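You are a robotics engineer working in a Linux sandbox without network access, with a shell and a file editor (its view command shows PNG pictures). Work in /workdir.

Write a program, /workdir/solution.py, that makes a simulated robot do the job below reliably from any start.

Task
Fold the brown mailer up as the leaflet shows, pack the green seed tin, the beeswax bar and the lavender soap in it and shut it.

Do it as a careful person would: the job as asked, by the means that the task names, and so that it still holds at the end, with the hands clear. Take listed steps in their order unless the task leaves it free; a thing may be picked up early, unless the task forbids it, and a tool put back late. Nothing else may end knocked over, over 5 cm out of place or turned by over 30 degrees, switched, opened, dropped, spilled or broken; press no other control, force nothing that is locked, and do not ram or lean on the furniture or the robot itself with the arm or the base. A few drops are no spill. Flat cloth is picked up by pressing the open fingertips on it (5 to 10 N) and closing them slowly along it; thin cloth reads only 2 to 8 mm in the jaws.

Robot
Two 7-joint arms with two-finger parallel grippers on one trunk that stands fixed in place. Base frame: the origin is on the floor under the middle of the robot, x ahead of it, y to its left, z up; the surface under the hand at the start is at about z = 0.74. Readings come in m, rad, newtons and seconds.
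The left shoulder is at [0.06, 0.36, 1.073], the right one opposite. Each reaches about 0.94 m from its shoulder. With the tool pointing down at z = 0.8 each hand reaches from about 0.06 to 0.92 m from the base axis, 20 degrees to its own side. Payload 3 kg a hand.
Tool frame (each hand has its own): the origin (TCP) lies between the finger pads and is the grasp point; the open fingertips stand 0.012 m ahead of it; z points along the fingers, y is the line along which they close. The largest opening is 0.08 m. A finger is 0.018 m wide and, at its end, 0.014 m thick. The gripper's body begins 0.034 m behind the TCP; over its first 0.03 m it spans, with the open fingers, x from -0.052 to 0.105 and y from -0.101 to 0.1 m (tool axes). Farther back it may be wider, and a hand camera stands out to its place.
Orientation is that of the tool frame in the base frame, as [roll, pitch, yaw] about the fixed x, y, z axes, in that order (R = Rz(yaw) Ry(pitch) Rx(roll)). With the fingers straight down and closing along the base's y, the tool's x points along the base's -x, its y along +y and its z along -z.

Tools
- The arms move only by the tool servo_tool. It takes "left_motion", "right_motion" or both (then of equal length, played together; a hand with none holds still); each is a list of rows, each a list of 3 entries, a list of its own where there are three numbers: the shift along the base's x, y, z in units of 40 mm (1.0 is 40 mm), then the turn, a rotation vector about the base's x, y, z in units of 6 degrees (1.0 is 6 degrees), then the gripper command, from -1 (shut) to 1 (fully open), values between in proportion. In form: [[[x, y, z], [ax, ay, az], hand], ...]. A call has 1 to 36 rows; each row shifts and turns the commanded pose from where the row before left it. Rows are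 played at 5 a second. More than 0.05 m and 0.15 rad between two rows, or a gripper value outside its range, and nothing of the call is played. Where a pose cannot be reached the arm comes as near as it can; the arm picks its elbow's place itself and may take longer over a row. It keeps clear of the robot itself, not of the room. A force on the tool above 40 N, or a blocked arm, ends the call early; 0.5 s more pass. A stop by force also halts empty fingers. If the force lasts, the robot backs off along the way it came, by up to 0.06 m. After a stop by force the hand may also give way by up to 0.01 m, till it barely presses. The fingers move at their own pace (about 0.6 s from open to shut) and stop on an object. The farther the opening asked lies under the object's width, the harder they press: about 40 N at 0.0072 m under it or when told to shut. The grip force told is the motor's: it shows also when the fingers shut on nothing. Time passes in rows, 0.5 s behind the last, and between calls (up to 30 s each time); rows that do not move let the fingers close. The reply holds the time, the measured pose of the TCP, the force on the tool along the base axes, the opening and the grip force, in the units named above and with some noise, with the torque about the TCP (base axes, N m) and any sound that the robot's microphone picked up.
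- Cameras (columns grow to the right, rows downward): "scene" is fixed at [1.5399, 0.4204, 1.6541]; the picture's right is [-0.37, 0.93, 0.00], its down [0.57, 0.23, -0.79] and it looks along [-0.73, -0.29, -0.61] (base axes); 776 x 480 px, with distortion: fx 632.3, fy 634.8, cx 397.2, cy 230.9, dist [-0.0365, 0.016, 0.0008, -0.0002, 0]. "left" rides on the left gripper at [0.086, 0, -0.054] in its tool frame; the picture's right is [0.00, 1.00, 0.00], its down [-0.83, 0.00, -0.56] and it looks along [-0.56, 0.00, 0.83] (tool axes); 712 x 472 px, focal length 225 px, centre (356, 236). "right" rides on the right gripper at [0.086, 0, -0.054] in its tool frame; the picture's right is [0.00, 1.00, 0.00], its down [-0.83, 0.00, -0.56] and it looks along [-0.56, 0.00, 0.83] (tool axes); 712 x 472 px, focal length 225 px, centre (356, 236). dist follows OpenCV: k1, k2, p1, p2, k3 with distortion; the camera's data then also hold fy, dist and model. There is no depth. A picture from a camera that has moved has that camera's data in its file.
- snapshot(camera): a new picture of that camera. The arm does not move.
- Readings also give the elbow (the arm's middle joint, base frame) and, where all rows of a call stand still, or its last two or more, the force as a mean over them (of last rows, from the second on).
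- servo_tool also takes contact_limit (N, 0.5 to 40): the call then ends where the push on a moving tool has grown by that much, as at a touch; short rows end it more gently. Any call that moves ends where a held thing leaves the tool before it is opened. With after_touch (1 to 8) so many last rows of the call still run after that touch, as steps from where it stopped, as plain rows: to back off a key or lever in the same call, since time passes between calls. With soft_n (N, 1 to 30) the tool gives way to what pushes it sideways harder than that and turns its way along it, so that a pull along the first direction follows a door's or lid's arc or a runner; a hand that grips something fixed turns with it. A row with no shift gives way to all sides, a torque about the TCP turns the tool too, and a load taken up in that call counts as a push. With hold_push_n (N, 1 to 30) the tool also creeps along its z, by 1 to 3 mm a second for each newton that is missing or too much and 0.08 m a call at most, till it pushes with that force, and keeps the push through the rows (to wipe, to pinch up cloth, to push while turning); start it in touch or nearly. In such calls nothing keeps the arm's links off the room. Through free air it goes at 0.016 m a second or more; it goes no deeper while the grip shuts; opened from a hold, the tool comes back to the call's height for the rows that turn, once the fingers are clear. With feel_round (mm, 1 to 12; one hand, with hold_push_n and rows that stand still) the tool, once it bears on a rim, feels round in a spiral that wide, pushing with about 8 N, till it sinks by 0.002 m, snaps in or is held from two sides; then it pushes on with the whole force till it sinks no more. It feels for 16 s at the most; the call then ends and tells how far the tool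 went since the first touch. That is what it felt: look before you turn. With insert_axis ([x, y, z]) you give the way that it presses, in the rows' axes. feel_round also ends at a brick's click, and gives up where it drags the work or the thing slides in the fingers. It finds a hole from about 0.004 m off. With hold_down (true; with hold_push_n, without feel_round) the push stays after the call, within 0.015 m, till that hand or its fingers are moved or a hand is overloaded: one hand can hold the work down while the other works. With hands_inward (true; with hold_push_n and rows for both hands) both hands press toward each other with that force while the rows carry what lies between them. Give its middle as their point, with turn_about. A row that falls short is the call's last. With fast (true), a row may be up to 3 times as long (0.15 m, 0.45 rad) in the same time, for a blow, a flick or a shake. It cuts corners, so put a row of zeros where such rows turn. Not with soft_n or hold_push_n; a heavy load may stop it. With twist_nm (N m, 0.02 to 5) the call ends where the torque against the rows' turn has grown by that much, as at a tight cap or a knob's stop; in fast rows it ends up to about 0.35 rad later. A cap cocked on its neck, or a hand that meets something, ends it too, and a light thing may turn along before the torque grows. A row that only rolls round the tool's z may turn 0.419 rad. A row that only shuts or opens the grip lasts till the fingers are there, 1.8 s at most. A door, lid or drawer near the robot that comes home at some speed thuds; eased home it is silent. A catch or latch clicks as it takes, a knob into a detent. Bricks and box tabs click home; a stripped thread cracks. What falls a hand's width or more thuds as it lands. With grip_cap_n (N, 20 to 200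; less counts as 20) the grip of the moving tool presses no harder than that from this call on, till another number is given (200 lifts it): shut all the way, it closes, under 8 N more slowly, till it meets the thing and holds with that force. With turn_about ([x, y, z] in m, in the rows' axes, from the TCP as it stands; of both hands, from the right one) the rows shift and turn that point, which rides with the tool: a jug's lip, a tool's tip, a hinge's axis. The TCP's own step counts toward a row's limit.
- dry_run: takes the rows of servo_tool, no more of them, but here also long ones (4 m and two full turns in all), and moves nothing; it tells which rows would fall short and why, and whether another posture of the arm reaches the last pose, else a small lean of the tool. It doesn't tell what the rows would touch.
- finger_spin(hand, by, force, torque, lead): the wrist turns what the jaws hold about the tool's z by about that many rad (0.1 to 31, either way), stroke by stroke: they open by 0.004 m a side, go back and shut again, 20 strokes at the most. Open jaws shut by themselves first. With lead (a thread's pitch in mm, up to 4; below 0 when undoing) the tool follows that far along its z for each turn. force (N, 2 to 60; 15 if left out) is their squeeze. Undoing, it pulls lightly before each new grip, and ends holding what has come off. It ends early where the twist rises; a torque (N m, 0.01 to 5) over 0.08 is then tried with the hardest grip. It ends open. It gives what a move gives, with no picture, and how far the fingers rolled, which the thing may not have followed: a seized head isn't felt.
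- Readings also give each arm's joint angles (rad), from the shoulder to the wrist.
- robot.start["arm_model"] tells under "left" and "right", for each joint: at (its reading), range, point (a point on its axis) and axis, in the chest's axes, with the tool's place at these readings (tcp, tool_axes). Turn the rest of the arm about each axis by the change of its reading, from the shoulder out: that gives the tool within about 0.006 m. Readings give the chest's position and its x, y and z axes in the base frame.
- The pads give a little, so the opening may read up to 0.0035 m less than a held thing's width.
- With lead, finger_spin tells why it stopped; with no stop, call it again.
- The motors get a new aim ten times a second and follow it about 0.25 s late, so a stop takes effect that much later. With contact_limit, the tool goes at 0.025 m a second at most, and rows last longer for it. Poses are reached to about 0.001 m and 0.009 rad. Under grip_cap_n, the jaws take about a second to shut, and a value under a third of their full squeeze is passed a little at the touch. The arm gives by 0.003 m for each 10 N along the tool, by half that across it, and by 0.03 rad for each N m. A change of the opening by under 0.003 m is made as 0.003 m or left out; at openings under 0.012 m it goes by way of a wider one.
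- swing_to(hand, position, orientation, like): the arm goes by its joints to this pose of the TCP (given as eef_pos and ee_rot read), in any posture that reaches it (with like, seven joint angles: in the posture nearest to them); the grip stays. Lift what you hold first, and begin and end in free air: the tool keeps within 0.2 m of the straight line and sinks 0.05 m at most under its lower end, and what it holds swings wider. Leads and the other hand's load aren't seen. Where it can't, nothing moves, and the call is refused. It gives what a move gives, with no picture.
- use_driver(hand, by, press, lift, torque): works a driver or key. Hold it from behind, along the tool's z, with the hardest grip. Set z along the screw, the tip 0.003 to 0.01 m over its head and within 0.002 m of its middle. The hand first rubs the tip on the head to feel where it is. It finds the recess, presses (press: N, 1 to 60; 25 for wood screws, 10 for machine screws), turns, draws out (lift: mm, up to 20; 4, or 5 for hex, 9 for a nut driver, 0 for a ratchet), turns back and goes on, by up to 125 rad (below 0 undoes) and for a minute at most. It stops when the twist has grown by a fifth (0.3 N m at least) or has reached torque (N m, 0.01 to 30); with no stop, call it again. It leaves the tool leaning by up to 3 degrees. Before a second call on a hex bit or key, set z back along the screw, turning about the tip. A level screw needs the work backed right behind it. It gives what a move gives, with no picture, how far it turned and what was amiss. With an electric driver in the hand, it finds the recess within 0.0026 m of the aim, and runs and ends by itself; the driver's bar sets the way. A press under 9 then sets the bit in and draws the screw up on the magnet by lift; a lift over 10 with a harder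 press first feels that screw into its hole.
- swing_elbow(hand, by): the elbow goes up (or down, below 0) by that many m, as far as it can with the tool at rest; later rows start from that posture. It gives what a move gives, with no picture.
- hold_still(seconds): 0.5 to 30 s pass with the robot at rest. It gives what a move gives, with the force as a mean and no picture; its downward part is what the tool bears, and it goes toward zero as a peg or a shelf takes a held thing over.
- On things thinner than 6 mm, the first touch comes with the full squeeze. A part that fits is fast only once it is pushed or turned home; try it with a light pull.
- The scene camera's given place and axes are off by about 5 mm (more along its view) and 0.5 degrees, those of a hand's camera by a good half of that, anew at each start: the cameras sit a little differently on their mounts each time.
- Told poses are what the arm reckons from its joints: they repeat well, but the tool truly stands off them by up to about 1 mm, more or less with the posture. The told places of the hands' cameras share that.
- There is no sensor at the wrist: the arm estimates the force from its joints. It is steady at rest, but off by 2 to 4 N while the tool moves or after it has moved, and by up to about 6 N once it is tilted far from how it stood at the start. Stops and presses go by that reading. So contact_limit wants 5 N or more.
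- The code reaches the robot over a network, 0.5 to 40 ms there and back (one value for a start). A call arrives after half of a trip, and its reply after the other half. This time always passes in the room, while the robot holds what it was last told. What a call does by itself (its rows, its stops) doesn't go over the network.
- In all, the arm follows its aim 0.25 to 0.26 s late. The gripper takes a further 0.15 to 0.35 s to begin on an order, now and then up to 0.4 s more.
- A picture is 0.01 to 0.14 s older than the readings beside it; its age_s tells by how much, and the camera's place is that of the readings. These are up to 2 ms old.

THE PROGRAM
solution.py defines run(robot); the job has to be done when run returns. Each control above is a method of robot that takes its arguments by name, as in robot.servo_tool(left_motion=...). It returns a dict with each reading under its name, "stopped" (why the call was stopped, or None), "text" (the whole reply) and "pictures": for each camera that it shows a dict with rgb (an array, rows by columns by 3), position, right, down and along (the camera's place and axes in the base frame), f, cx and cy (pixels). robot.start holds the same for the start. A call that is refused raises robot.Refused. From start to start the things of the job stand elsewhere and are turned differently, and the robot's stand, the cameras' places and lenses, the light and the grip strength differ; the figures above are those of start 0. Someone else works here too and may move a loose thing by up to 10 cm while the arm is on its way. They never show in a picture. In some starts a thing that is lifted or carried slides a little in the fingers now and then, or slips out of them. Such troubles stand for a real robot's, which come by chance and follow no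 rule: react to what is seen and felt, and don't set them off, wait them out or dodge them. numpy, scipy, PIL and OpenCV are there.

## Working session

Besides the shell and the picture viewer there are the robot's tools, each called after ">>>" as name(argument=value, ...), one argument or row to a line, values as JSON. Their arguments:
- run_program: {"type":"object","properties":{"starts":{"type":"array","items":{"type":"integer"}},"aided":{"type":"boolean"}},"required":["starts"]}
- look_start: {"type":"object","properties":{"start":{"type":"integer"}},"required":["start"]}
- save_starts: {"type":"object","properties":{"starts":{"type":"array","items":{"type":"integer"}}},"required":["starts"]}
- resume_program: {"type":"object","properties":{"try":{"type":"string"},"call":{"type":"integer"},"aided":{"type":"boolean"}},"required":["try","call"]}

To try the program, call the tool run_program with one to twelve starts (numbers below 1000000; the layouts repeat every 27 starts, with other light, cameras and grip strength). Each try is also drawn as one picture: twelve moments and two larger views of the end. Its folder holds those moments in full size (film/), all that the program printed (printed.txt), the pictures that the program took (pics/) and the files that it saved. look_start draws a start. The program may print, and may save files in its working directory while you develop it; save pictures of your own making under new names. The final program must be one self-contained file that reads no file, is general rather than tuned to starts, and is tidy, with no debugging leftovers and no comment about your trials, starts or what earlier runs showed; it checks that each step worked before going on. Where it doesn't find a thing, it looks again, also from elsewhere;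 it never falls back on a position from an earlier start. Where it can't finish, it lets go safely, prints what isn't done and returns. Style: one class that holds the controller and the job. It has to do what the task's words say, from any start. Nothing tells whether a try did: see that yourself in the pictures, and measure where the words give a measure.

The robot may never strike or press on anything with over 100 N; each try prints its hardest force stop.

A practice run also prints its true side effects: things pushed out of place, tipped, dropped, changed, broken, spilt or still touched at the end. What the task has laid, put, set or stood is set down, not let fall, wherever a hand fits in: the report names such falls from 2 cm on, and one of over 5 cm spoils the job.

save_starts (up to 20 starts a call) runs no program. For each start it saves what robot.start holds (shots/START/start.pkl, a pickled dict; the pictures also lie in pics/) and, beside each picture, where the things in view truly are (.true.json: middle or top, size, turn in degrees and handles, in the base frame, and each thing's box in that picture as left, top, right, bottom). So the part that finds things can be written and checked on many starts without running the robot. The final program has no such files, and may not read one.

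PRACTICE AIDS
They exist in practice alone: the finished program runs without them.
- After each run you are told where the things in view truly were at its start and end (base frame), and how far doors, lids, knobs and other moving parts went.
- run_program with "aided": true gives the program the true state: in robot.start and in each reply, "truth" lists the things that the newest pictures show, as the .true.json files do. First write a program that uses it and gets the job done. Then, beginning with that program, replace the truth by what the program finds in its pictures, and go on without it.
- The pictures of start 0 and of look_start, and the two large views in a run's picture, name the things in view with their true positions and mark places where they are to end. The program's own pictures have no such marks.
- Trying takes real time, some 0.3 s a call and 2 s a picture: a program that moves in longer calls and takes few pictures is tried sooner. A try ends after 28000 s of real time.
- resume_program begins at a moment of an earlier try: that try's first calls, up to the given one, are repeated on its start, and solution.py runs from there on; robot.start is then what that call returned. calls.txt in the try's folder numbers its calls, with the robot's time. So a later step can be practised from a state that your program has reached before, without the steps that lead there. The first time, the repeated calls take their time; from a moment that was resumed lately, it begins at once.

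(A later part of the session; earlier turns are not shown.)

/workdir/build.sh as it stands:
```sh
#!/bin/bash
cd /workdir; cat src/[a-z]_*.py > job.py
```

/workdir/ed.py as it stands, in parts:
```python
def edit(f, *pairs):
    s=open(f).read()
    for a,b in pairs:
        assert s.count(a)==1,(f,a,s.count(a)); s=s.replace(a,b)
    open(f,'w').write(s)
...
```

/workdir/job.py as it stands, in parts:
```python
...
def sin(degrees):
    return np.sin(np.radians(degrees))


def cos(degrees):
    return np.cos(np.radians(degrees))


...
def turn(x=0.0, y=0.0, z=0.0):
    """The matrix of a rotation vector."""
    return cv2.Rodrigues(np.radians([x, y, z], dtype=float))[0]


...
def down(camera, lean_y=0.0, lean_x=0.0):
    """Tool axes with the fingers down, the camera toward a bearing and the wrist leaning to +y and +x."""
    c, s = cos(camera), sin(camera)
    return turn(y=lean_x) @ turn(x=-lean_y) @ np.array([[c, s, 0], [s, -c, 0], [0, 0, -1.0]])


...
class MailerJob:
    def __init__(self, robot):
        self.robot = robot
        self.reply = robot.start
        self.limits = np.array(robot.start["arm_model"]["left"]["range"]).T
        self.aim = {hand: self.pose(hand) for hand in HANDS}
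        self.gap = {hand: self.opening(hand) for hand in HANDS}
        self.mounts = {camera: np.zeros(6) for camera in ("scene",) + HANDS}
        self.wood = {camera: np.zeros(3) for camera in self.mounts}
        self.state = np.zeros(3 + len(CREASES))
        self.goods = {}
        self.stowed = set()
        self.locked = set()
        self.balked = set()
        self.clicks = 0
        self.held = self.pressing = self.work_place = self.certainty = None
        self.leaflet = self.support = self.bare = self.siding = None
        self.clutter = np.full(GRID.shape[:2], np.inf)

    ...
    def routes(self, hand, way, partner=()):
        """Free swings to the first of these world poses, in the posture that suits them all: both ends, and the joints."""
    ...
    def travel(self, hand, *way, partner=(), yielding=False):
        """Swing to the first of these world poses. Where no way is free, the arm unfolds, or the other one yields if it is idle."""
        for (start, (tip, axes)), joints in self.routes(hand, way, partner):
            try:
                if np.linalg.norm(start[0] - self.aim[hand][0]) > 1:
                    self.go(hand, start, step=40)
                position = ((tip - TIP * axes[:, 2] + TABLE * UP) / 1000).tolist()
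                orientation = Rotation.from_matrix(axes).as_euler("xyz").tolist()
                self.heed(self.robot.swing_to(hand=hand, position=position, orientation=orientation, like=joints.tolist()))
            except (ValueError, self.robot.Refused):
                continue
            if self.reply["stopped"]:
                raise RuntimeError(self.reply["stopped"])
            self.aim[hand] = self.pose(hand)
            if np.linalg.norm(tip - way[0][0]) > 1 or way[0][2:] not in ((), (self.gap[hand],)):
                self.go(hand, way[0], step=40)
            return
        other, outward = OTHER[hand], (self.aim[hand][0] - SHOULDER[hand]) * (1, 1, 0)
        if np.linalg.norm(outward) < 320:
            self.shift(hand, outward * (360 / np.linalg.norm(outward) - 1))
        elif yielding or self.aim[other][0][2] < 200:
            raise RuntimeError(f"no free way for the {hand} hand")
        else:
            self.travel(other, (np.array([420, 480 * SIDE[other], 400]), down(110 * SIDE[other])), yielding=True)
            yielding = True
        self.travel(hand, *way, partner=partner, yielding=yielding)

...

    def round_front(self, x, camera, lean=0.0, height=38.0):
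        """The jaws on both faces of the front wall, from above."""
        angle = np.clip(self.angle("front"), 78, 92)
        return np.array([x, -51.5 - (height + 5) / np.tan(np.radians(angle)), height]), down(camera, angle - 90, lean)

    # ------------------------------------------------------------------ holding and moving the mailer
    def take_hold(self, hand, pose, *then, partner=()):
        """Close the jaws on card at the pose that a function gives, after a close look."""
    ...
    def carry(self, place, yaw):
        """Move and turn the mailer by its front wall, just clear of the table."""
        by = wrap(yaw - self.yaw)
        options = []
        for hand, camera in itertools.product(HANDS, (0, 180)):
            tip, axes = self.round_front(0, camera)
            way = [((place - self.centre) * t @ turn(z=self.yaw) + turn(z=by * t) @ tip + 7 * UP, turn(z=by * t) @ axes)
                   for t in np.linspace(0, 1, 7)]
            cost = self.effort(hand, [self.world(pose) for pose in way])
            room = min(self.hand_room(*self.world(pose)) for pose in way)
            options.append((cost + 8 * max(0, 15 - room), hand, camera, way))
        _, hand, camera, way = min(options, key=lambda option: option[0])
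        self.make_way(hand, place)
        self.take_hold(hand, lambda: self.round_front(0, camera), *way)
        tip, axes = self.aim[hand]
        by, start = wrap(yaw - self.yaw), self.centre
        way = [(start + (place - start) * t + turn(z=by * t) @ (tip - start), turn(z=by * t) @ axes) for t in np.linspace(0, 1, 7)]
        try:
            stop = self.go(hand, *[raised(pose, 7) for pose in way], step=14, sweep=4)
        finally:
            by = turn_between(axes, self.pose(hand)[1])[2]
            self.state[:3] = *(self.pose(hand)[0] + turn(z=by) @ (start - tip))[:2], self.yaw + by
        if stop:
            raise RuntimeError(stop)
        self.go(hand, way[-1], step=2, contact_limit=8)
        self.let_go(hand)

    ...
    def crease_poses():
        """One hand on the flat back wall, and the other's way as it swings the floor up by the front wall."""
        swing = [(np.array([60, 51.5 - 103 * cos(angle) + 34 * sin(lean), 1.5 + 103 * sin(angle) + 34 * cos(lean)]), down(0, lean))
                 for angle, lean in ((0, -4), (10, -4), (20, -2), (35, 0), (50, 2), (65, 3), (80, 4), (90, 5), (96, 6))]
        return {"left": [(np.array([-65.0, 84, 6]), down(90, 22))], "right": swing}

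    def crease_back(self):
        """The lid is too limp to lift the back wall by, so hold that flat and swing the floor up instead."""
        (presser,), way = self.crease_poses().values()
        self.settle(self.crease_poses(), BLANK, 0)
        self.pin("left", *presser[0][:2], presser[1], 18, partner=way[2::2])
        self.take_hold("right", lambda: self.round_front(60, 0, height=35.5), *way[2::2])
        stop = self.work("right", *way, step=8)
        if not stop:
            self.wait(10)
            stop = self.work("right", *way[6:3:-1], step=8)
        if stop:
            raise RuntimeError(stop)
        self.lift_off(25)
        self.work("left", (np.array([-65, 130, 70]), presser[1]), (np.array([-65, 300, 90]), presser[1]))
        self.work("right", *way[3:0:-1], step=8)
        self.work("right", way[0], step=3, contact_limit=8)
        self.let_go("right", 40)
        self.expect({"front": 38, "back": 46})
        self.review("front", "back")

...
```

```bash
cd /workdir && sed -n 420,640p src/f_fold.py; cat src/g_main.py
```

```text
        def on_ear(wall):
            spin = turn(x=wall - 69)
            return crease + spin @ (side * 86, -9.5, 40.5), spin @ down(-90, 8)

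        wall = self.angle("back")
        self.come(hand, (*raised(on_ear(wall), 55), 28), on_ear(wall), on_ear(97))
        self.work(hand, on_ear(wall), step=10)
        self.grip(hand, 0, 20)
        self.work(hand, *map(on_ear, np.linspace(wall, 97, 4)), step=4, sweep=4)
        self.wait(8)
        self.grip(hand, 24)
        self.shift(hand, back=45, step=12)
        self.expect({"back": 85, ("back ear", side): 91})

    def roll_poses(self, side):
        hand = "right" if side > 0 else "left"
        return {hand: [self.on_flap(side, 0, 0, 56.4, 25, 10, 10, -22, out=15), self.astride(side, 96, 10, 20)],
                OTHER[hand]: [self.front_hold(OTHER[hand])]}

    def roll_side(self, side):
        """Stand a side flap up, roll it over the ears and press its tab into the slot in the floor."""
        hand = "right" if side > 0 else "left"
        holder, clicks = OTHER[hand], self.clicks
        self.settle(self.roll_poses(side), FLAPS, -90)
        self.take_hold(holder, partial(self.front_hold, holder), partner=self.roll_poses(side)[hand])
        if self.angle("back") < 82:
            self.right_back_wall(hand)

        def flap(*values, **named):
            return self.on_flap(side, *values, **named)

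        def roll(radius, gap):
            self.work(hand, flap(45, 45, 44, 12, out=25, gap=gap), step=12)
            self.grip(hand, gap)
            bends = (50, 50), (62, 55), (78, 65), (88, 78)
            self.work(hand, *[flap(outer, bend, radius, 12, gap=gap) for outer, bend in bends], step=8)

        under = flap(0, 0, 56.4, 25, 10, 10, -22, out=15)
        if self.angle(("outer", side)) < 25:
            self.come(hand, raised(under, 70), under, flap(60, 40, 44, 18), self.astride(side, 96, 10, 20))
            self.look()
            hold = self.local(self.aim[holder][0]), turn(z=-self.yaw) @ self.aim[holder][1]
            self.move(**{hand: [self.world(under)], holder: [self.world(self.tilted(side, 10, hold))]}, step=12, sweep=2)
            lift = ((0, 0, 10, 10), (10, 2, 11, 7), (20, 8, 11, 3), (30, 15, 11, 0), (42, 24, 11, 0))
            self.move(**{hand: [self.world(flap(outer, bend, 56.4, 25, deeper, tilt, -22)) for outer, bend, deeper, tilt in lift],
                         holder: [self.world(self.tilted(side, values[3], hold)) for values in lift]}, step=6, sweep=1.2)
            over = ((52, 33, 22, -18), (62, 42, 18, -12), (75, 52, 12, -6), (88, 65, 6, 0), (92, 80, 3, 0))
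            self.work(hand, *[flap(outer, bend, 44, lean, y=y) for outer, bend, lean, y in over], step=8)
            self.wait(5)
            self.work(hand, flap(75, 62, 44, 10), flap(60, 52, 44, 12), flap(45, 45, 44, 12), flap(45, 45, 44, 12, out=25), step=12)
            roll(46, 54)
            self.work(hand, self.astride(side, 103, 50, 54, 12), step=4)
        else:
            # A flap that was rolled before leans outward and curls: the outer finger stands it up, the inner one stays over it.
            self.come(hand, raised(flap(35, 45, 44, 12, out=35), 80), self.astride(side, 96, 10, 20))
            self.work(hand, flap(35, 45, 44, 12, out=35), step=12)
            roll(38, 78)
            gather = (138, 36, 78), (129, 36, 78), (120, 40, 70), (108, 44, 62), (97, 48, 54)
            self.work(hand, *[(*self.astride(side, x, z, gap, 30), gap) for x, z, gap in gather], step=4, sweep=3)
        self.work(hand, self.astride(side, 96.5, 48, 54, 12), step=4, sweep=3)
        for x, z, gap, lean in ((96.5, 38, 52, 6), (96.5, 30, 42, 0), (96.5, 24, 32, 0), (96, 21, 22, 0), (96, 21, 15, 0)):
            self.insist(hand, self.astride(side, x, z, gap, lean), step=4)
            self.grip(hand, gap)
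        # The palm bears on the wall while the jaws shut, so that the tab cannot skip over its slot.
        self.insist(hand, self.astride(side, 95.5, 21, 10), step=4)
        for z in (12, 7):
            self.insist(hand, self.astride(side, 95.5, z, 10), step=2)
            for force in (20, 28, 36):
                self.grip(hand, 0, force)
            self.insist(hand, self.astride(side, 95.5, 5, 10), step=1.5)
            self.grip(hand, 24)
            if self.clicks > clicks:
                break
        upright = down(-90)
        self.work(hand, (np.array([side * 90, 0, 30]), upright), (np.array([side * 88, 0, 85]), upright), step=10)
        self.grip(hand, 0)
        square = {(part, side): 90 for part in ("outer", "top", "inner", "front ear", "back ear")}
        self.expect({**square, "front": 89, "back": 89})
        self.let_go(holder)
        self.work(hand, (np.array([side * 88, 0, 68]), upright), step=10)
        for z in (53, 49.5, 46.5):
            self.work(hand, (np.array([side * 88, 0, z]), upright), step=1.5)
            if self.clicks > clicks:
                self.locked.update(square)
                break
        self.work(hand, (np.array([side * 88, 0, 62]), upright), (np.array([side * 88, 0, 100]), upright), step=12)
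        self.review(("outer", side))

    def insist(self, hand, pose, **options):
        """Go to a pose about the mailer, also where the card slides in the jaws on the way."""
        for _ in range(4):
            if not self.work(hand, pose, **options):
                return

    # ------------------------------------------------------------------ the lid

    def fold_wing(self, side):
        """Hold the far side wall and bend a wing round until it springs back to just inside square."""
        hand = "right" if side > 0 else "left"
        lid = self.angle("lid")

        def wing(*values, **named):
            return self.on_wing(side, *values, **named)

        start = min(-25, self.angle(("wing", side)) - 25)
        behind = [wing(start, 48, 38, lid, 0, out=45), wing(start, 48, 38, lid, 0)]
        # A flat wing draws the lid forward at first; one that has been bent before only pushes it back.
        drawn = (4, 10, 12, 12, 2, -5, -9, -11) if self.angle(("wing", side)) < 45 else (0, 0, 0, 0, -6, -12, -17, -20)
        way = [wing(angle, height, radius, lid + by, swivel) for by, (angle, height, radius, swivel) in zip(drawn, (
            (10, 48, 38, 0), (30, 45, 37, -5), (55, 40, 35, -20), (90, 34, 33, -45),
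            (120, 30, 32, -62), (140, 30, 32, -72), (150, 30, 32, -78), (155, 30, 32, -79)))]
        self.settle({hand: [behind[0], way[3], way[-1]], OTHER[hand]: [self.side_hold(OTHER[hand])]}, BOX, -90)
        self.take_hold(OTHER[hand], partial(self.side_hold, OTHER[hand]), partner=behind + way[1::2])
        self.come(hand, (np.array([side * 200, -20, 140]), behind[0][1], 0), *behind, *way[1::2])
        self.look()
        self.work(hand, behind[0])
        self.work(hand, behind[1], *way, step=8)
        self.wait(10)
        clear = wing(75, 34, 38, lid + 2, -45)
        self.work(hand, way[5], way[4], wing(90, 34, 33, lid + 2, -45), clear, step=10)
        self.work(hand, (clear[0] + (side * 60, -60, 30), clear[1]))
        self.expect({("wing", side): 96})
        self.let_go(OTHER[hand], 32)
        self.review(("wing", side), "lid")

    def fold_tuck(self):
        """Take the tuck flap by its faces and turn it forward."""
        way = [self.round_tuck(*values) for values in ((-28, 25), (-30, 50), (-30, 75), (-30, 90), (-30, 100))]
        poses = [self.round_tuck(-17, 0), *way[::2]]
        self.settle({"left": poses, "right": [self.side_hold("right")]}, BOX, -90)
        self.take_hold("right", partial(self.side_hold, "right"), partner=poses)
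        self.take_hold("left", lambda: self.round_tuck(self.angle("lid"), self.angle("tuck")), *way[::2])
        self.work("left", *way, step=8, sweep=4.5)
        self.wait(8)
        self.work("left", self.round_tuck(-28, 80), self.round_tuck(-26, 60), step=8, sweep=4.5)
        self.let_go("left")
        self.expect({"tuck": 53})
        self.let_go("right", 32)
        self.review("tuck", "lid")

    def shut(self):
        """Bring the lid down with one hand, steady it with the other while the flap is tucked in, and press it home."""
        def stop(z, y=64.5):
            return np.array([0, y, z]), down(90, 2), 0

        def on_top(z):
            return np.array([0, -37, z]), down(-90, -25), 0

        self.settle({"right": [self.on_tuck(-17, 53, 30, 0, 50), self.on_tuck(69, 111, 24, 30, deeper=-22), on_top(60)],
                     "left": [stop(11), stop(130, 100)]}, BOX, 0)
        lid, tuck = self.angle("lid"), self.angle("tuck")
        stages = (4, 70, 34, 0), (20, 76, 34, 0), (35, 78, 34, 0), (45, 78, 34, 10)
        farther = [values for values in stages if values[0] > lid + 12]
        sweep = [self.on_tuck(*values) for values in ((lid, tuck, 34, 0), (lid + 8, tuck + 9, 34, 0), *farther, (50, 78, 32, 15))]
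        self.come("right", raised(self.on_tuck(lid, tuck, 30, 0, 15), 40), *sweep[::2], self.on_tuck(52, 118, 30, 30), on_top(60),
                  partner=[stop(130, 120), stop(11)])
        self.work("right", self.on_tuck(lid, tuck, 30, 0, 15))
        self.work("right", *sweep, step=8)
        self.expect({"lid": 52, "tuck": 62})
        self.come("left", stop(130, 120), stop(11))
        self.look("lid", "tuck")
        self.work("left", stop(90, 78), step=20)
        self.work("left", stop(44, 78), stop(44), stop(34), step=5)
        afresh = ((48, 50, 26, 10, 6), (48, 50, 34, 5, 6), (50, 62, 34, 5), (50, 78, 32, 15))
        self.work("right", *[self.on_tuck(*values) for values in afresh], step=5)
        lag = 0.0
        for values, z in (((52, 95, 30, 25), 34), ((52, 110, 30, 30), 34), ((52, 118, 30, 30), 34), ((52, 118, 30, 30), 34),
                          ((57, 117, 28, 30), 29.5), ((62, 115, 26, 30), 25), ((66, 113, 25, 30), 21.5), ((69, 111, 24, 30), 19)):
            self.move([self.world(stop(z))], [self.world(self.on_tuck(*values, deeper=lag))], step=4)
            give = {hand: self.local(self.pose(hand)[0]) - self.local(self.aim[hand][0]) for hand in HANDS}
            lag = give["left"][1] - give["right"][1]
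            if lag > 14:
                raise RuntimeError("the tuck flap does not give")
        toward = turn(z=self.yaw)[:, 1]
        self.shift("right", -18 * toward, step=4)
        self.shift("right", -22 * toward + 40 * UP, step=10)
        self.work("left", stop(11), step=3)
        self.work("right", on_top(110))
        self.work("right", on_top(85), step=8)
        self.work("right", on_top(60), step=2.5)
        self.work("left", stop(11, 72), stop(100, 85), step=20)
        self.wait(5)
        self.work("right", on_top(75), step=3)
        self.work("right", on_top(120))
        self.expect({"lid": 91, "tuck": 92})
        self.review("lid", "tuck")

    # ------------------------------------------------------------------ the job

    def steps(self):
        """The job in the leaflet's order: what each step is, how it is done, how to tell that it is, and the creases it works."""
        def laid_out():
            return abs(wrap(self.yaw - self.work_place[1])) < 9 and np.linalg.norm(self.centre - self.work_place[0]) < 25

        def within(low, high, *creases):
            return lambda: all(low < self.angle(crease) < high for crease in creases)

        called = {1: "right", -1: "left"}
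        yield "finding the things", self.survey, lambda: self.siding is not None, ()
        yield "making room", self.clear_table, lambda: not self.in_the_way(), ()
        yield "laying the blank out", self.lay_out, laid_out, ()
        yield "raising the front wall", self.fold_front, within(68, 100, "front"), ("front",)
        yield "creasing the back wall", self.crease_back, within(28, 100, "back"), ("front", "back")
        yield "standing both walls up", self.fold_walls, within(79, 100, "front", "back"), ("front", "back", "lid")
        for side in (1, -1):
            ears = ("back ear", side), ("front ear", side)
            yield f"folding the {called[side]} ears in", partial(self.fold_ears, side), within(84, 125, *ears), ("back", *ears)
        for side in (-1, 1):
            flap = ("outer", side), ("top", side), ("inner", side)
            locked = partial(self.locked.issuperset, flap)
            yield f"locking the {called[side]} wall", partial(self.roll_side, side), locked, ("back", *flap)
        for side in (1, -1):
            wing = "wing", side
            yield f"folding the {called[side]} wing", partial(self.fold_wing, side), within(86, 115, wing), ("lid", wing)
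        yield "folding the tuck flap", self.fold_tuck, within(35, 90, "tuck"), ("lid", "tuck")
        for name in PLACES:
            yield "packing the " + name, partial(self.pack, name), lambda name=name: name not in self.goods, ()
        yield "shutting the lid", self.shut, lambda: self.angle("lid") > 86 and self.angle("tuck") > 72, ("lid", "tuck")

    def survey(self):
        """Find the blank, the leaflet and the goods, and calibrate the cameras on the blank."""
        self.move(*[[raised(self.aim[hand], max(0, 330 - self.aim[hand][0][2]))] for hand in HANDS], step=40)
        views = self.snap("scene", *HANDS)
        for apart in (0, 260, 380):
            if apart:
                views += self.look_from(480, 0, apart, 135)
            if self.find_blank(views):
                break
        else:
            raise RuntimeError("the blank is not to be seen")
        x, y, _ = self.world((PIVOT, np.eye(3)))[0]
        views += self.look_from(max(x - 190, 380), y, 190, 135) + self.look_from(min(x + 50, 660), y, 190, 45)
        self.calibrate(views)
        covered = self.map_table(views)
        self.goods = {name: self.seek_good(name, views) for name in GOODS}
        self.map_clutter(covered)
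        self.plan_work()

    def recover(self, creases):
        """After a mishap, put down what is held, get both hands clear and look afresh."""
        if self.reply["stopped"]:
            self.aim = {hand: self.pose(hand) for hand in HANDS}
        self.pressing = None
        self.move(*[[self.pose(hand)] for hand in HANDS], step=4)
        self.wait(1)
        low = sorted((hand for hand in HANDS if self.aim[hand][0][2] < 200), key=lambda hand: -self.aim[hand][0][2])
        for hand in low:
                if self.held and self.opening(hand) > 25 and self.gap[hand] == 0:
                    self.set_down(hand)
                else:
                    self.let_go(hand, max(self.gap[hand], self.opening(hand) + 16 * (self.opening(hand) > 1)), 80)
        if self.siding is None:
            return
        for hand in low:
            self.rise(hand, 130)
        self.review(*creases)
        if self.held:
            self.goods[self.held], self.held = self.seek_good(self.held, self.snap("scene", *HANDS)), None

    @staticmethod
    def tried(name, action):
        try:
            action()
        except Exception as trouble:
            print(f"{name}: {trouble}")
            return False
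        return True

    def attempt(self, name, work, done, creases):
        """Do a step until it is seen to be done; whatever goes wrong, get clear before the next try."""
        for _ in range(6):
            if not any(self.tried(name, action) for action in [work] + [partial(self.recover, creases)] * 4):
                return False
            if done():
                return True
        return False

    def run(self):
        steps = list(self.steps())
        for index, step in enumerate(steps):
            if not self.attempt(*step):
                print("Not done: " + ", ".join(name for name, *_ in steps[index:]))
                return
        print("The mailer is folded, packed and shut.")


def run(robot):
    MailerJob(robot).run()
```

```bash
cd /workdir && cat dev_tail.py; cat mall.sh; cat exp_cling.py; cat sm.sh; cat ed.py
```

```text
# ======================================================================= development harness
import builtins, pickle, time, os, traceback, glob
np.set_printoptions(precision=1, suppress=True, linewidth=220)
NAMES = {"front": "front wall", "back": "back wall", "lid": "lid", "tuck": "tuck flap"}
for _s, _w in ((1, "right"), (-1, "left")):
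    for _k, _n in (("front ear", "front ear"), ("back ear", "back ear"), ("outer", "outer wall"), ("top", "wall top"), ("inner", "inner wall"), ("wing", "lid wing")):
        NAMES[_k, _s] = f"{_w} {_n}"
SHORT = {k: "".join(w[0] for w in n.split()) if n != "lid" else n for k, n in NAMES.items()}
def log(*a):
    with open("log.txt", "a") as f: builtins.print(*a, file=f)
def where():
    f = sys._getframe(); o = []
    while f:
        if f.f_code.co_name in vars(MailerJob) and f.f_code.co_name not in ("move", "go", "work", "come", "attempt", "run", "shift", "snap", "track"): o.append(f"{f.f_code.co_name}:{f.f_lineno}")
        f = f.f_back
    return "<".join(o[:3])
class Proxy:
    def __init__(s, robot):
        s.r = robot; s.start = robot.start; s.Refused = robot.Refused; s.n = 0; s.T = {}; s.job = None; s.take(robot.start); s.pics = []
    def take(s, o):
        for t in o.get("truth") or []: s.T[t["name"]] = t
    def __getattr__(s, name):
        def call(**kw):
            try: o = getattr(s.r, name)(**kw)
            except s.Refused as e:
                s.n += 1; log(s.n, "REFUSED", name, str(e)[:200], where()); raise
            s.n += 1; s.take(o); j = s.job
            if name == "snapshot": s.pics.append((kw["camera"], o["pictures"][kw["camera"]])); return o
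            old, j.reply = j.reply, o
            hands = [h for h in HANDS if h + "_motion" in kw or kw.get("hand") == h or name == "servo_tool" and j.pressing == h and o["stopped"]] or HANDS
            txt = " | ".join(f"{h[0]} {j.local(j.pose(h)[0])} e{j.local(j.pose(h)[0]) - j.local(j.aim[h][0]) if name != 'swing_to' else ''} F{np.array(o[h + '_wrist_force']) @ turn(z=j.yaw)} g{j.opening(h):.1f}" for h in hands)
            j.reply = old
            extra = [l for l in o["text"].split("\n") if "heard" in l or "out of reach" in l]
            if "roll_side" in where() and len(hands) == 1 and j.pose(hands[0])[0][2] < 64:
                o_, t_, i_ = (s.T.get(f"brown mailer {hands[0]} {n}", {"now": 0})["now"] for n in ("outer wall", "wall top", "inner wall"))
                if i_ > 55: extra.append(f"[o{o_} t{t_} i{i_} x{93.3 + 58 * cos(o_) + 6.9 * cos(o_ + t_) + 59.4 * cos(o_ + t_ + i_):.2f} z{1.5 + 58 * sin(o_) + 6.9 * sin(o_ + t_) + 56.4 * sin(o_ + t_ + i_):.2f}]")
            log(f"  {s.n} {o['clock']:.0f}s {where()} {txt} {s.brief()}", *extra, "STOP " + o["stopped"][:110] if o["stopped"] else "")
            return o
        return call
    last = {}
    def brief(s, full=False):
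        if "brown mailer" not in s.T: return ""
        m = s.T["brown mailer"]; now = {SHORT[k]: s.T["brown mailer " + n]["now"] for k, n in NAMES.items() if "brown mailer " + n in s.T}
        now.update(x=m["centre"][0] * 1000, y=m["centre"][1] * 1000, yaw=m["yaw"], tilt=m["tilt"])
        for k, t in s.T.items():
            if k in GOODS or k == "mailer leaflet": now.update({k.split()[-1] + "X": t["centre"][0] * 1000, k.split()[-1] + "Y": t["centre"][1] * 1000})
        ch = {k: v for k, v in now.items() if abs(v - s.last.get(k, 0)) > 1.4 or full and abs(v) > 1.4}; s.last = {**s.last, **ch}
        return " ".join(f"{k}={v:.0f}" for k, v in ch.items())
class Dev(MailerJob):
    def true_state(s):
        T = s.robot.T; st = s.state.copy()
        if "brown mailer" in T:
            m = T["brown mailer"]; st[:3] = *np.array(m["centre"][:2]) * 1000, s.yaw + wrap(m["yaw"] - s.yaw)
            piv = [(T["brown mailer " + NAMES[k]]["pivot"], PANELS[k][1]) for k in ("front", "back", ("outer", 1), ("outer", -1)) if "brown mailer " + NAMES[k] in T]
            if len(piv) == 4 and m["tilt"] < 2:
                W, L = (np.array([p[i][:2] for p in piv], float) for i in (0, 1)); W *= 1000
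                st[:2] = (W.mean(0) * 4 + st[:2]) / 5; W -= W.mean(0)
                st[2] += 0.6 * wrap(np.degrees(np.arctan2((L[:, 0] * W[:, 1] - L[:, 1] * W[:, 0]).sum(), (L * W).sum())) - st[2])
        for i, k in enumerate(CREASES):
            if "brown mailer " + NAMES[k] in T: st[3 + i] = T["brown mailer " + NAMES[k]]["now"]
        return st
    def dump(s, kind, **more):
        r = s.robot; pics, r.pics = r.pics, []
        keep = {k: v for k, v in s.reply.items() if k.startswith(("left", "right"))}
        for _, p in pics: p["jpg"] = cv2.imencode(".jpg", p["rgb"][..., ::-1], [1, 98, cv2.IMWRITE_JPEG_SAMPLING_FACTOR, cv2.IMWRITE_JPEG_SAMPLING_FACTOR_444])[1]
        pickle.dump(dict(kind=kind, where=where(), pics=[(c, {k: v for k, v in p.items() if k != "rgb"}) for c, p in pics], reply=keep, state=s.state.copy(),
                         true=s.true_state(), T=dict(r.T), goods=dict(s.goods), locked=set(s.locked), certainty=s.certainty, held=s.held, mounts=dict(s.mounts), wood=dict(s.wood), **more), open(f"d{r.n + s.base:04}_{kind}.pkl", "wb"))
    def true_good(s, name):
        t = s.robot.T[name]; return np.array([t["centre"][0] * 1000, t["centre"][1] * 1000, t['foot_top_z'][0] * 1000 - TABLE]), t["yaw"]
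    def view(s, camera, picture):
        v = super().view(camera, picture)
        if s.siding is None: s.surveyed.append((camera, picture, {k: v for k, v in s.reply.items() if k.startswith(("left", "right"))}))
        return v
    def calibrate(s, views):
        pickle.dump(dict(views=s.surveyed, state=s.state.copy(), true=s.true_state(), T=dict(s.robot.T)), open("survey.pkl", "wb")); s.robot.pics = []
        super().calibrate(views); log("  CALIB", *s.mounts.values(), "err", (s.state - s.true_state())[:3], "scores", np.array([s.agreement([v], 0.8)[0] for v in views]))
    def good_err(s, name, seen):
        return f"ERR {seen[0] - s.true_good(name)[0]} {wrap(2 * (seen[1] - s.true_good(name)[1])) / 2:.0f} t{s.robot.T[name]['tilt']}" if name in s.robot.T else ""
    def seek_good(s, name, views):
        seen = super().seek_good(name, views); log(f"  {s.robot.n} SEEK {name} {seen[0]} {seen[1]:.0f} {s.good_err(name, seen)}")
        if s.siding is not None: s.dump("seek", name=name)
        return seen
    def plan_work(s):
        super().plan_work(); l = s.robot.T.get("mailer leaflet"); log("  PLAN", s.work_place, "from", s.state[:3], "leaflet", s.leaflet, *(("err", (s.leaflet[0] - np.array(l["centre"]) * 1000) @ turn(z=s.leaflet[1]) + (0, 96.5, 0)) if l and s.leaflet else ()))
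    def track(s, views, creases):
        s.dump("look", creases=creases); was = s.state.copy(); true = s.true_state(); t = time.time()
        s.fits = []
        try: super().track(views, creases)
        finally:
            if "track" in TRUTH: s.state = true
            log(f"  {s.robot.n} LOOK {where()} {time.time() - t:.0f}s", [round(f[0]) for f in s.fits], f"moved {(s.state - was)[:3]}", " ".join(f"{SHORT[k]}={s.angle(k):.0f}" for k in creases if abs(s.angle(k)) > 3),
                *(("ERR", (s.state - true)[:3], " ".join(f"{SHORT[k]}={e:.0f}" for k, e in zip(CREASES, (s.state - true)[3:]) if abs(e) > 3.5)) if s.robot.T else ()))
    def agreement(s, views, scale, *a):
        v = super().agreement(views, scale, *a)
        if scale == 0.8 and hasattr(s, "fits"): s.fits.append((v[0], s.state.copy()))
        return v
    def look_at_good(s, name, hand):
        was = dict(s.goods)
        try: d = super().look_at_good(name, hand)
        finally: s.dump("good", name=name, hand=hand, was=was)
        log(f"  {s.robot.n} GOOD {name} {s.goods[name][0]} {s.goods[name][1]:.0f} moved {d:.1f} {s.good_err(name, s.goods[name])}"); return d
    tripped = ()
    def grip(s, hand, gap, force=200):
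        super().grip(hand, gap, force)
        stage = (15, 42, 22, 15, 32)[(int(abs(s.robot.start["left_eef_pos"][0]) * 1e4) + 2 * (hand == "left")) % 5]
        if "trip" in TRUTH and "roll_side" in where() and "let_go" not in where() and hand not in s.tripped and gap == stage:
            s.tripped += (hand,); raise RuntimeError(f"tripped at gap {gap}")
    def recover(s, creases):
        try: super().recover(creases)
        except Exception as e: log("TROUBLE in recover", repr(e)[:200], "<".join(f"{f.name}:{f.lineno}" for f in traceback.extract_tb(e.__traceback__)[:0:-1])); raise
    def attempt(s, name, work, done, creases):
        s.index += 1
        if s.index < s.first: return True
        if s.index > LAST: return False
        keep = {k: v for k, v in vars(s).items() if k not in ("robot", "reply", "surveyed", "first", "base")}
        pickle.dump((keep, s.robot.T, s.robot.n + s.base), open(f"step{s.index:02}.pkl", "wb"))
        t = time.time(); log(f"== step {s.index} {name} at call {s.robot.n + s.base}")
        tries = [0]
        def logged():
            tries[0] += 1
            if tries[0] > TRIES: raise SystemExit
            try: work()
            except Exception as e: log("TROUBLE", repr(e)[:200], "<".join(f"{f.name}:{f.lineno}" for f in traceback.extract_tb(e.__traceback__)[:0:-1])); raise
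            finally: log(f"-- {name}: {s.robot.brief(True)} est {s.state}")
        try: ok = super().attempt(name, logged, done, creases)
        except SystemExit: ok = False
        log(f"== {'ok' if ok else 'FAILED'} {name} tries {tries[0]} real {time.time() - t:.0f}s"); return ok
import sys
def run(robot):
    p = Proxy(robot); j = Dev(p); p.job = j; j.surveyed = []; j.index = -1; j.first = 0; j.base = 0
    if RESUME:
        keep, T, j.base = pickle.load(open(f"/workdir/runs/{RESUME[0]}/step{RESUME[1]:02}.pkl", "rb")); vars(j).update(keep); p.T = {**T, **p.T}
        j.first, j.index = RESUME[1], -1; j.pressing = None; j.aim = {h: j.pose(h) for h in HANDS}; j.gap = {h: j.opening(h) for h in HANDS}; j.state = j.true_state(); j.look()
    try: j.run()
    except Exception: log(traceback.format_exc()); raise
#!/bin/bash
# mall.sh [first [last]]
cd /workdir; ./build.sh; a=${1:-0}; b=${2:-26}
python3 mock.py $(seq $a 2 $b) > /tmp/m1.txt 2>&1 & python3 mock.py $(seq $((a+1)) 2 $b) > /tmp/m2.txt 2>&1; wait; cat /tmp/m1.txt /tmp/m2.txt | grep -v ' == ' | sort -n -s -k1,1 | cut -c1-250
def exp(j):
    j.gap = {"left": 0, "right": 36}
    j.aim["left"] = j.aim["left"][0] - 7.3 * UP, j.aim["left"][1]; j.pressing = "left"
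    rng = np.random.default_rng(1); out = {}
    quiet = j.robot.r
    def pose(height, lean, jit=np.zeros(3)):
        a = 79.0; up = np.array([0, -cos(a), sin(a)])
        return np.array([60, -51.5, 1.5]) + up * (height - 1.5) / sin(a) + (jit[0], 0.8 * jit[1] - 1, jit[2]), turn(x=90 - a + 1.5 * jit[0]) @ down(0, 0, lean)
    for height, lean in ((35.5, 0), (28, 0), (31, 0), (42, 0), (35.5, 12), (30, 12), (36, 22), (31, 22), (38, 30)):
        gaps = []
        for k in range(9):
            j.work("right", (*pose(height, lean, rng.uniform(-1, 1, 3)), 20), step=6, sweep=4)
            j.grip("right", 0); gaps.append(round(j.opening("right"), 1))
            j.grip("right", 20)
            if abs(j.robot.T["brown mailer front wall"]["now"] - 79) > 6: gaps.append("MOVED %.0f" % j.robot.T["brown mailer front wall"]["now"])
        log("####", height, lean, gaps)
#!/bin/bash
date; ./lg.sh 220 $1 | grep "^/\|^==\|^--\|TROUBLE\|STOP\|REFUSED\|heard\|PACKED" | grep -v "set_down.*as was asked" | sed 's/ est .*//; s/(the readings.*//; s/; the command.*//'
def edit(f, *pairs):
    s=open(f).read()
    for a,b in pairs:
        assert s.count(a)==1,(f,a,s.count(a)); s=s.replace(a,b)
    open(f,'w').write(s)
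def between(f, a, b, new):
    s=open(f).read(); i=s.index(a); k=s.index(b,i) if b else len(s); open(f,'w').write(s[:i]+new+s[k:])
```

```bash
cd /workdir && cp -r src bak/src_090 && cat > /tmp/e1.py <<'EOF'
from ed import edit
edit("src/f_fold.py",
 ('''    def round_front(self, x, camera, lean=0.0, height=38.0):
        """The jaws on both faces of the front wall, from above."""
        angle = np.clip(self.angle("front"), 78, 92)
        return np.array([x, -51.5 - (height + 5) / np.tan(np.radians(angle)), height]), down(camera, angle - 90, lean)
''',
  '''    def round_front(self, x, camera, lean, height=38.0):
        """The jaws on both faces of the front wall, from above. They lean along it, since card clings to pads set square on it."""
        angle = np.clip(self.angle("front"), 78, 92)
        tip = np.array([x, -51.5 - (height + 5) / np.tan(np.radians(angle)), height])
        return tip, turn(x=90 - angle) @ down(camera, 0, lean)
'''),
 ('''            tip, axes = self.round_front(0, camera)
            way = [((place''', '''            hold = partial(self.round_front, 4 * cos(camera), camera, -18 * cos(camera), 35)
            tip, axes = hold()
            way = [((place'''),
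 ('''hand, camera, way))
        _, hand, camera, way = min''', '''hand, hold, way))
        _, hand, hold, way = min'''),
 ('''self.take_hold(hand, lambda: self.round_front(0, camera), *way)''', '''self.take_hold(hand, hold, *way)'''),
 ('''        swing = [(np.array([60, 51.5 - 103 * cos(angle) + 34 * sin(lean), 1.5 + 103 * sin(angle) + 34 * cos(lean)]), down(0, lean))
                 for angle, lean in''', '''        swing = [(np.array([56, 51.5 - 103 * cos(angle) + 34 * sin(lean), 1.5 + 103 * sin(angle) + 34 * cos(lean)]),
                  turn(x=-lean) @ down(0, 0, 20))
                 for angle, lean in'''),
 ('''lambda: self.round_front(60, 0, height=35.5)''', '''partial(self.round_front, 56, 0, 20, 35.5)'''),
)
edit("src/b_core.py",
 ('''        for (start, (tip, axes)), joints in self.routes(hand, way, partner):
''', '''        for (start, (tip, axes)), joints in self.routes(hand, way, partner):
            self.latest = hand
'''))
edit("src/a_head.py",
 ('''self.held = self.pressing = self.work_place''', '''self.held = self.pressing = self.latest = self.work_place'''))
edit("src/g_main.py",
 ('''put down what is held, get both hands clear and look afresh.''', '''put down what is held, get both hands clear, the one that came last first, and look afresh.'''),
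 ('''key=lambda hand: -self.aim[hand][0][2])
        for hand in low:
            with''', '''key=lambda hand: hand != self.latest)
        for hand in low:
            with'''))
EOF
PYTHONPATH=.:$PYTHONPATH python3 /tmp/e1.py && ./build.sh && awk 'length>132' job.py; grep -n "round_front" job.py; time ./mall.sh
```

```text
1255:    def round_front(self, x, camera, lean=0.0, height=38.0):
1279:        return self.round_front(-56 * side, 90 + 90 * side, -30 * side)
1315:            tip, axes = self.round_front(0, camera)
1323:        self.take_hold(hand, lambda: self.round_front(0, camera), *way)
1499:        self.take_hold("right", lambda: self.round_front(60, 0, height=35.5), *way[2::2])
 0 standing both walls up [564. -12.   0.] c22 1s limb=13[Lbulge-Rbulge fold_walls:1545]
 1 standing both walls up [558. -28.   0.] c22 1s limb=12[Lbulge-Rbulge fold_walls:1545]
 3 standing both walls up [553. -21.  -0.] c22 1s limb=13[Lbulge-Rbulge fold_walls:1545]
 6 standing both walls up [562.  -1.  -0.] c22 1s limb=15[Lbulge-Rbulge fold_walls:1545]
 6 locking the right wall [613.  95. -90.] c43 1s limb=16[Lbulge-Rbulge roll_side:1655]
 7 folding the right ears [613. 226. -90.] c32 2s shove=0[settle:1293<fold_ears:1582]
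 9 standing both walls up [604. -25.   0.] c31 1s limb=15[Lbulge-Rbulge fold_walls:1545]
12 creasing the back wall [609. -84. -15.] c33 1s shove=0[settle:1293<crease_back:1501]
12 locking the left wall  [752. -36. -90.] c15 1s  FAIL no free way for the left hand travel:541<right_back_wall:1613<roll_side:1634 NOTDONE
14 standing both walls up [559. -29.   0.] c22 1s limb=12[Lbulge-Rbulge fold_walls:1545]
17 standing both walls up [561.  -6.   0.] c22 1s limb=14[Lbulge-Rbulge fold_walls:1545]
19 standing both walls up [556.   8.  -0.] c22 1s limb=16[Lbulge-Rbulge fold_walls:1545]
22 standing both walls up [572. -25.   0.] c22 1s limb=13[Lbulge-Rbulge fold_walls:1545]
23 shutting the lid       [560. -29.  -0.] c41 1s limb=14[Lbulge-Rbulge shut:1769]
24 standing both walls up [553.   1.   0.] c22 1s limb=15[Lbulge-Rbulge fold_walls:1545]
25 standing both walls up [514. 216. -10.] c30 1s limb=16[Lbulge-Rbulge fold_walls:1545]
25 folding the right ears [ 541.  312. -100.] c32 2s shove=0[settle:1293<fold_ears:1582]Traceback (most recent call last):
  File "/tmp/e1.py", line 33, in <module>
    edit("src/a_head.py",
    ~~~~^^^^^^^^^^^^^^^^^
     ('''self.held = self.pressing = self.work_place''', '''self.held = self.pressing = self.latest = self.work_place'''))
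     ^^^^^^^^^^^^^^^^^^^^^^^^^^^^^^^^^^^^^^^^^^^^^^^^^^^^^^^^^^^^^^^^^^^^^^^^^^^^^^^^^^^^^^^^^^^^^^^^^^^^^^^^^^^^^^^^^^^^^
  File "/workdir/ed.py", line 4, in edit
    assert s.count(a)==1,(f,a,s.count(a)); s=s.replace(a,b)
           ^^^^^^^^^^^^^
AssertionError: ('src/a_head.py', 'self.held = self.pressing = self.work_place', 0)

real	4m10.004s
user	7m49.594s
sys	0m0.896s
```

```bash
cd /workdir && grep -n "self.held = self.pressing" src/*.py; cat > /tmp/e2.py <<'EOF'
from ed import edit
import glob
f=[f for f in glob.glob("src/*.py") if "self.held = self.pressing = self.work_place" in open(f).read()][0]
edit(f,
 ('''self.held = self.pressing = self.work_place''', '''self.held = self.pressing = self.latest = self.work_place'''))
edit("src/g_main.py",
 ('''put down what is held, get both hands clear and look afresh.''', '''put down what is held, get both hands clear, the one that came last first, and look afresh.'''),
 ('''key=lambda hand: -self.aim[hand][0][2])
        for hand in low:
            with''', '''key=lambda hand: hand != self.latest)
        for hand in low:
            with'''))
EOF
PYTHONPATH=.:$PYTHONPATH python3 /tmp/e2.py && ./build.sh && awk 'length>132' job.py; python3 mock.py -v 12 | cut -c1-200; cat mock.py
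```

```text
src/b_core.py:17:        self.held = self.pressing = self.work_place = self.certainty = None
12 finding the things     [650. 282. -72.] c3 0s 
12 making room            [650. 282. -72.] c12 1s 
12 laying the blank out   [645. 120.  -5.] c30 2s 
12 raising the front wall [645. 120.  -5.] c19 0s 
12 creasing the back wall [609. -84. -15.] c33 1s shove=0[settle:1293<crease_back:1501]
12 standing both walls up [609. -84. -15.] c22 1s 
12 folding the right ears [752. -36. -90.] c32 2s 
12 folding the left ears  [752. -36. -90.] c19 1s 
12 locking the left wall  [752. -36. -90.] c15 1s  FAIL no free way for the left hand travel:541<right_back_wall:1613<roll_side:1634 NOTDONE
12 == calls 185 looks 32 robot 522s cpu 8s
import pickle,sys,time,inspect,os,json,warnings
os.environ['OMP_NUM_THREADS']=os.environ['OPENBLAS_NUM_THREADS']='1'
from job import *
from t0 import truth
np.set_printoptions(precision=0,suppress=True,linewidth=200); cv2.setNumThreads(1)
class Refused(Exception): pass
class Fake:
    Refused=Refused
    def __init__(s,S):
        s.start=S; s.q={h:np.array(S[h+'_joint angles']) for h in HANDS}; s.gap={h:80. for h in HANDS}; s.hold={h:0 for h in HANDS}
        s.cmd={}; s.calls=0; s.t=0; s.w={}
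    def bind(s,j):
        assert len(j.spheres("left",s.q["left"]))-len(j.hand_spheres())==ARM
        s.j=j
        for h in HANDS: s.sync(h)
        j.reply=s.out(); j.aim={h:j.pose(h) for h in HANDS}
    def sync(s,h):
        F=s.j.chain(h,s.q[h])[7]; s.cmd[h]=(F[:3,3]-TIP*F[:3,2],F[:3,:3])
    trace=None
    def out(s,hs=()):
        if s.trace and s.step.startswith(s.trace):
            w='<'.join(f"{f[0].f_code.co_name}:{f[0].f_lineno}" for f in s.stack() if f[0].f_code.co_name not in('move','go','work','come','attempt','run','shift','grip') and f[0].f_code.co_filename.endswith('job.py'))
            for h in hs:
                F=s.j.chain(h,s.q[h])[7]; print('   ',h[0],F[:3,3],f"cam {bearing(F[:3,0]):.0f} lean {np.degrees(np.arccos(min(1,-F[2,2]))):.0f}",s.q[h]*100,w)
        o={'stopped':None,'text':'heard: click','clock':s.t}
        for h in HANDS:
            F=s.j.chain(h,s.q[h])[7]
            o[h+'_eef_pos']=(F[:3,3]-TIP*F[:3,2]+TABLE*UP)/1000; o[h+'_ee_rot']=Rotation.from_matrix(F[:3,:3]).as_euler('xyz')
            o[h+'_joint angles']=s.q[h].copy(); o[h+'_finger_gap']=max(s.gap[h],s.hold[h])/1000; o[h+'_wrist_force']=[0,0,0]
        return o
    def note(s,k,v,tag=''):
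        if v<s.w.get(k,(1e9,))[0]:
            s.w[k]=(v,tag+'<'.join(f"{f.function}:{f.lineno}" for f in [inspect.getframeinfo(x[0],0) for x in s.stack()] if f.function not in('move','go','work','come','attempt','run','shift','grip') and f.filename.endswith('job.py')) if v<s.lim[k] else '')
    lim={'limb':18,'shove':6,'arms':4,'room':3,'miss':-2,'link':15,'joint':-1,'card':0}
    def stack(s):
        f=sys._getframe(); o=[]
        while f: o.append((f,)); f=f.f_back
        return o
    def check(s,hs,swing=False):
        j=s.j; B={h:j.spheres(h,s.q[h],max(s.gap[h],s.hold[h])) for h in HANDS}
        n=len(j.hand_spheres()); D=np.linalg.norm(B['left'][:,None,:3]-B['right'][:,:3],axis=2)-B['left'][:,3:]-B['right'][:,3]
        nm=['upper']*4+['elbow']*3+['fore']*3+['bar']*4+['bulge']+['w6']*2+['body']*14+['finger']*6+['cam']*2+['box']*3+['wrist']*4
        a,b=np.unravel_index(D.argmin(),D.shape); s.note('arms',D.min(),f'L{nm[a]}-R{nm[b]} ')
        D[ARM:,ARM:]=99; a,b=np.unravel_index(D.argmin(),D.shape); s.note('limb',D.min(),f'L{nm[a]}-R{nm[b]} ')
        for h in hs:
            b=B[h]
            if j.clutter is not None: s.note('room',(j.room(b[:,:3],GOODS if 'pick' in [f[0].f_code.co_name for f in s.stack()] or s.step in('making room',) else ())-b[:,3]).min())
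            card=j.card_points(); card=np.c_[card,np.zeros(len(card))]
            cols=np.array([(*SHOULDER[side][:2], z, 70) for side in HANDS for z in (20, 100, 180)])
            for tag,v,o in(('table',b[:-n,2]-b[:-n,3],0),('card',j.apart(b[2:-n],card),2),('col',j.apart(b[2:],cols),2)): s.note('link',v.min(),f'{h[0]}{nm[o+v.argmin()]}-{tag} ')
            if swing: s.note('card',j.apart(b,card).min())
            v=100*np.abs(s.q[h]-j.limits).min(0); s.note('joint',v.min(),f'{h[0]}{v.argmin()+1} ')
    def servo_tool(s,left_motion=None,right_motion=None,**kw):
        M={h:m for h,m in zip(HANDS,(left_motion,right_motion)) if m}; n=len(next(iter(M.values()))); acc=0
        assert n<=36 and all(len(m)==n for m in M.values())
        s.calls+=1; s.t+=n*.2+.5
        for i in range(n):
            for h in M:
                d,a,g=M[h][i]; d=np.array(d)*40; a=np.array(a)*6
                assert np.linalg.norm(d)<=50 and np.linalg.norm(a)<=8.59 and -1<=g<=1,(d,a,g)
                p,R=s.cmd[h]; s.cmd[h]=(p+d,turn(*a)@R); acc+=np.linalg.norm(d)+3*np.linalg.norm(a); g=(g+1)*40
                if g==0 and s.gap[h]>0:
                    fs={f[0].f_code.co_name:f[0] for f in s.stack()}
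                    s.hold[h]=fs['pick'].f_locals['width'] if 'pick' in fs else 3 if 'take_hold' in fs else 0
                if g>s.hold[h]: s.hold[h]=0
                s.gap[h]=g
            if acc>25 or i==n-1:
                acc=0
                for h in M:
                    p,R=s.cmd[h]
                    if 'hold_push_n' in kw: p=p+R[:,2]*(p[2]+TIP*R[2,2]-3)/-R[2,2]; s.cmd[h]=(p,R)
                    s.q[h],miss=s.j.solve(h,(p+TIP*R[:,2],R),s.q[h]); s.note('miss',-miss)
                s.check(M)
        return s.out(M)
    def swing_to(s,hand,position,orientation,like):
        R=Rotation.from_euler('xyz',orientation).as_matrix(); p=np.array(position)*1000-TABLE*UP
        q,miss=s.j.solve(hand,(p+TIP*R[:,2],R),np.array(like)); q0=s.q[hand]; s.calls+=1; s.t+=4
        if miss>3: raise Refused('reach')
        for t in np.linspace(0.1,1,10): s.q[hand]=q0+(q-q0)*t; s.check([hand],True)
        s.sync(hand); return s.out([hand])
    def hold_still(s,seconds): s.calls+=1; s.t+=seconds; return s.out()
class Mock(MailerJob):
    def survey(s):
        T=truth(s.n); f=f'shots/{s.n}/maps.pkl'; m=T['brown mailer']; s.state[:3]=*np.array(m['centre'][:2])*1000,m['yaw']
        for n in GOODS: s.goods[n]=(np.array([*T[n]['centre'][:2],0])*1000,T[n]['yaw'])
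        if not os.path.exists(f):
            V=[s.view(c,p) for c,p in s.robot.start['pictures'].items()]; cov=s.map_table(V); s.map_clutter(cov)
            pickle.dump((s.leaflet,s.support,s.clutter),open(f,'wb'))
        s.leaflet,s.support,s.clutter=pickle.load(open(f,'rb'))
        if 'mailer leaflet' in T:
            l=T['mailer leaflet']; s.leaflet=(np.array([*l['centre'][:2],0])*1000-turn(z=l['yaw'])@[0,96.5,0],l['yaw'])
        if s.n not in(4,12):
            s.support=s.distance_to((GRID[...,0]<215)|(GRID[...,1]>s.leaflet[0][1]+420)); s.clutter=s.distance_to(GRID[...,0]>1010)
        if s.var:
            g=np.random.default_rng(s.var); s.lid=g.uniform(-31,-17); st=s.state.copy()
            for _ in range(200):
                s.state[:3]=st[:3]+(*g.uniform(-25,25,2),g.uniform(-12,12))
                if s.room(s.card_points()).min()>4: break
            else: s.state[:]=st
            name=list(GOODS)[g.integers(3)]; c0,y0=s.goods[name]; D=s.distance_to(s.footprint())
            for _ in range(200):
                a=g.uniform(0,360); c=c0+g.uniform(30,100)*np.array([cos(a),sin(a),0])
                if min(s.at(D,c),s.room(c,[name]),s.at(s.support,c))>42 and min(np.linalg.norm(c[:2]-SHOULDER[h][:2]) for h in HANDS)<max(840,min(np.linalg.norm(c0[:2]-SHOULDER[h][:2]) for h in HANDS)): s.goods[name]=c,y0+g.uniform(-30,30); break
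        x,y,_=s.world((PIVOT,np.eye(3)))[0]
        s.move(*[[raised(s.aim[h],max(0,330-s.aim[h][0][2]))] for h in HANDS],step=40)
        for ahead,camera in((max(x-190,380),135),(min(x+50,660),45)):
            s.move(*[[(np.array([ahead,y+190*SIDE[h],330]),down(camera*SIDE[h]))] for h in HANDS],step=40)
        s.plan_work()
    def look(s,*c):
        s.looks+=1
        if s.var and c==('front','back','lid'): s.expect({'lid':s.lid})
    def review(s,*c): s.park(*HANDS); s.look(*c)
    def first_free(s,st):
        place,yaw=super().first_free(st); card=s.local(s.card_points())
        s.robot.note('shove',min(s.room(s.centre+t*(place-s.centre)+card@turn(z=s.yaw+t*wrap(yaw-s.yaw)).T).min() for t in np.linspace(0,1,20))); return place,yaw
    def look_at_good(s,*a): s.looks+=.33; return 0
    def check_packed(s,*a): pass
    def attempt(s,name,work,done,creases):
        r=s.robot; r.w={}; r.step=name; t=time.time(); c=r.calls; err=''
        try: work()
        except (RuntimeError,ValueError,Refused) as e:
            import traceback; err=f' FAIL {e} '+'<'.join(f"{f.name}:{f.lineno}" for f in traceback.extract_tb(e.__traceback__)[:0:-1] if f.name not in('move','go','work','come'))
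        bad=' '.join(f"{k}={v[0]:.0f}[{v[1]}]" for k,v in r.w.items() if v[0]<r.lim[k])
        if bad or err or s.verbose or not done(): print(f"{s.var or s.n:2} {name[:22]:22} {s.state[:3]} c{r.calls-c} {time.time()-t:.0f}s {bad}{err}{'' if done() else ' NOTDONE'}",flush=True)
        return not err
if __name__=='__main__':
    v='-v' in sys.argv; Fake.trace=tuple(a[2:] for a in sys.argv if a.startswith('-t')); Fake.step=''
    for n in [int(a) for a in sys.argv[1:] if a.isdigit()] or range(27):
        r=Fake(pickle.load(open(f'shots/{n%27}/start.pkl','rb'))); j=Mock(r); j.n=n%27; j.var=n*(n>26); j.looks=0; j.verbose=v; r.bind(j); t=time.time()
        import io,contextlib,builtins,job
        job.print=lambda *a:None
        j.run(); print(f"{n:2} == calls {r.calls} looks {j.looks:.0f} robot {r.t:.0f}s cpu {time.time()-t:.0f}s",flush=True)
```

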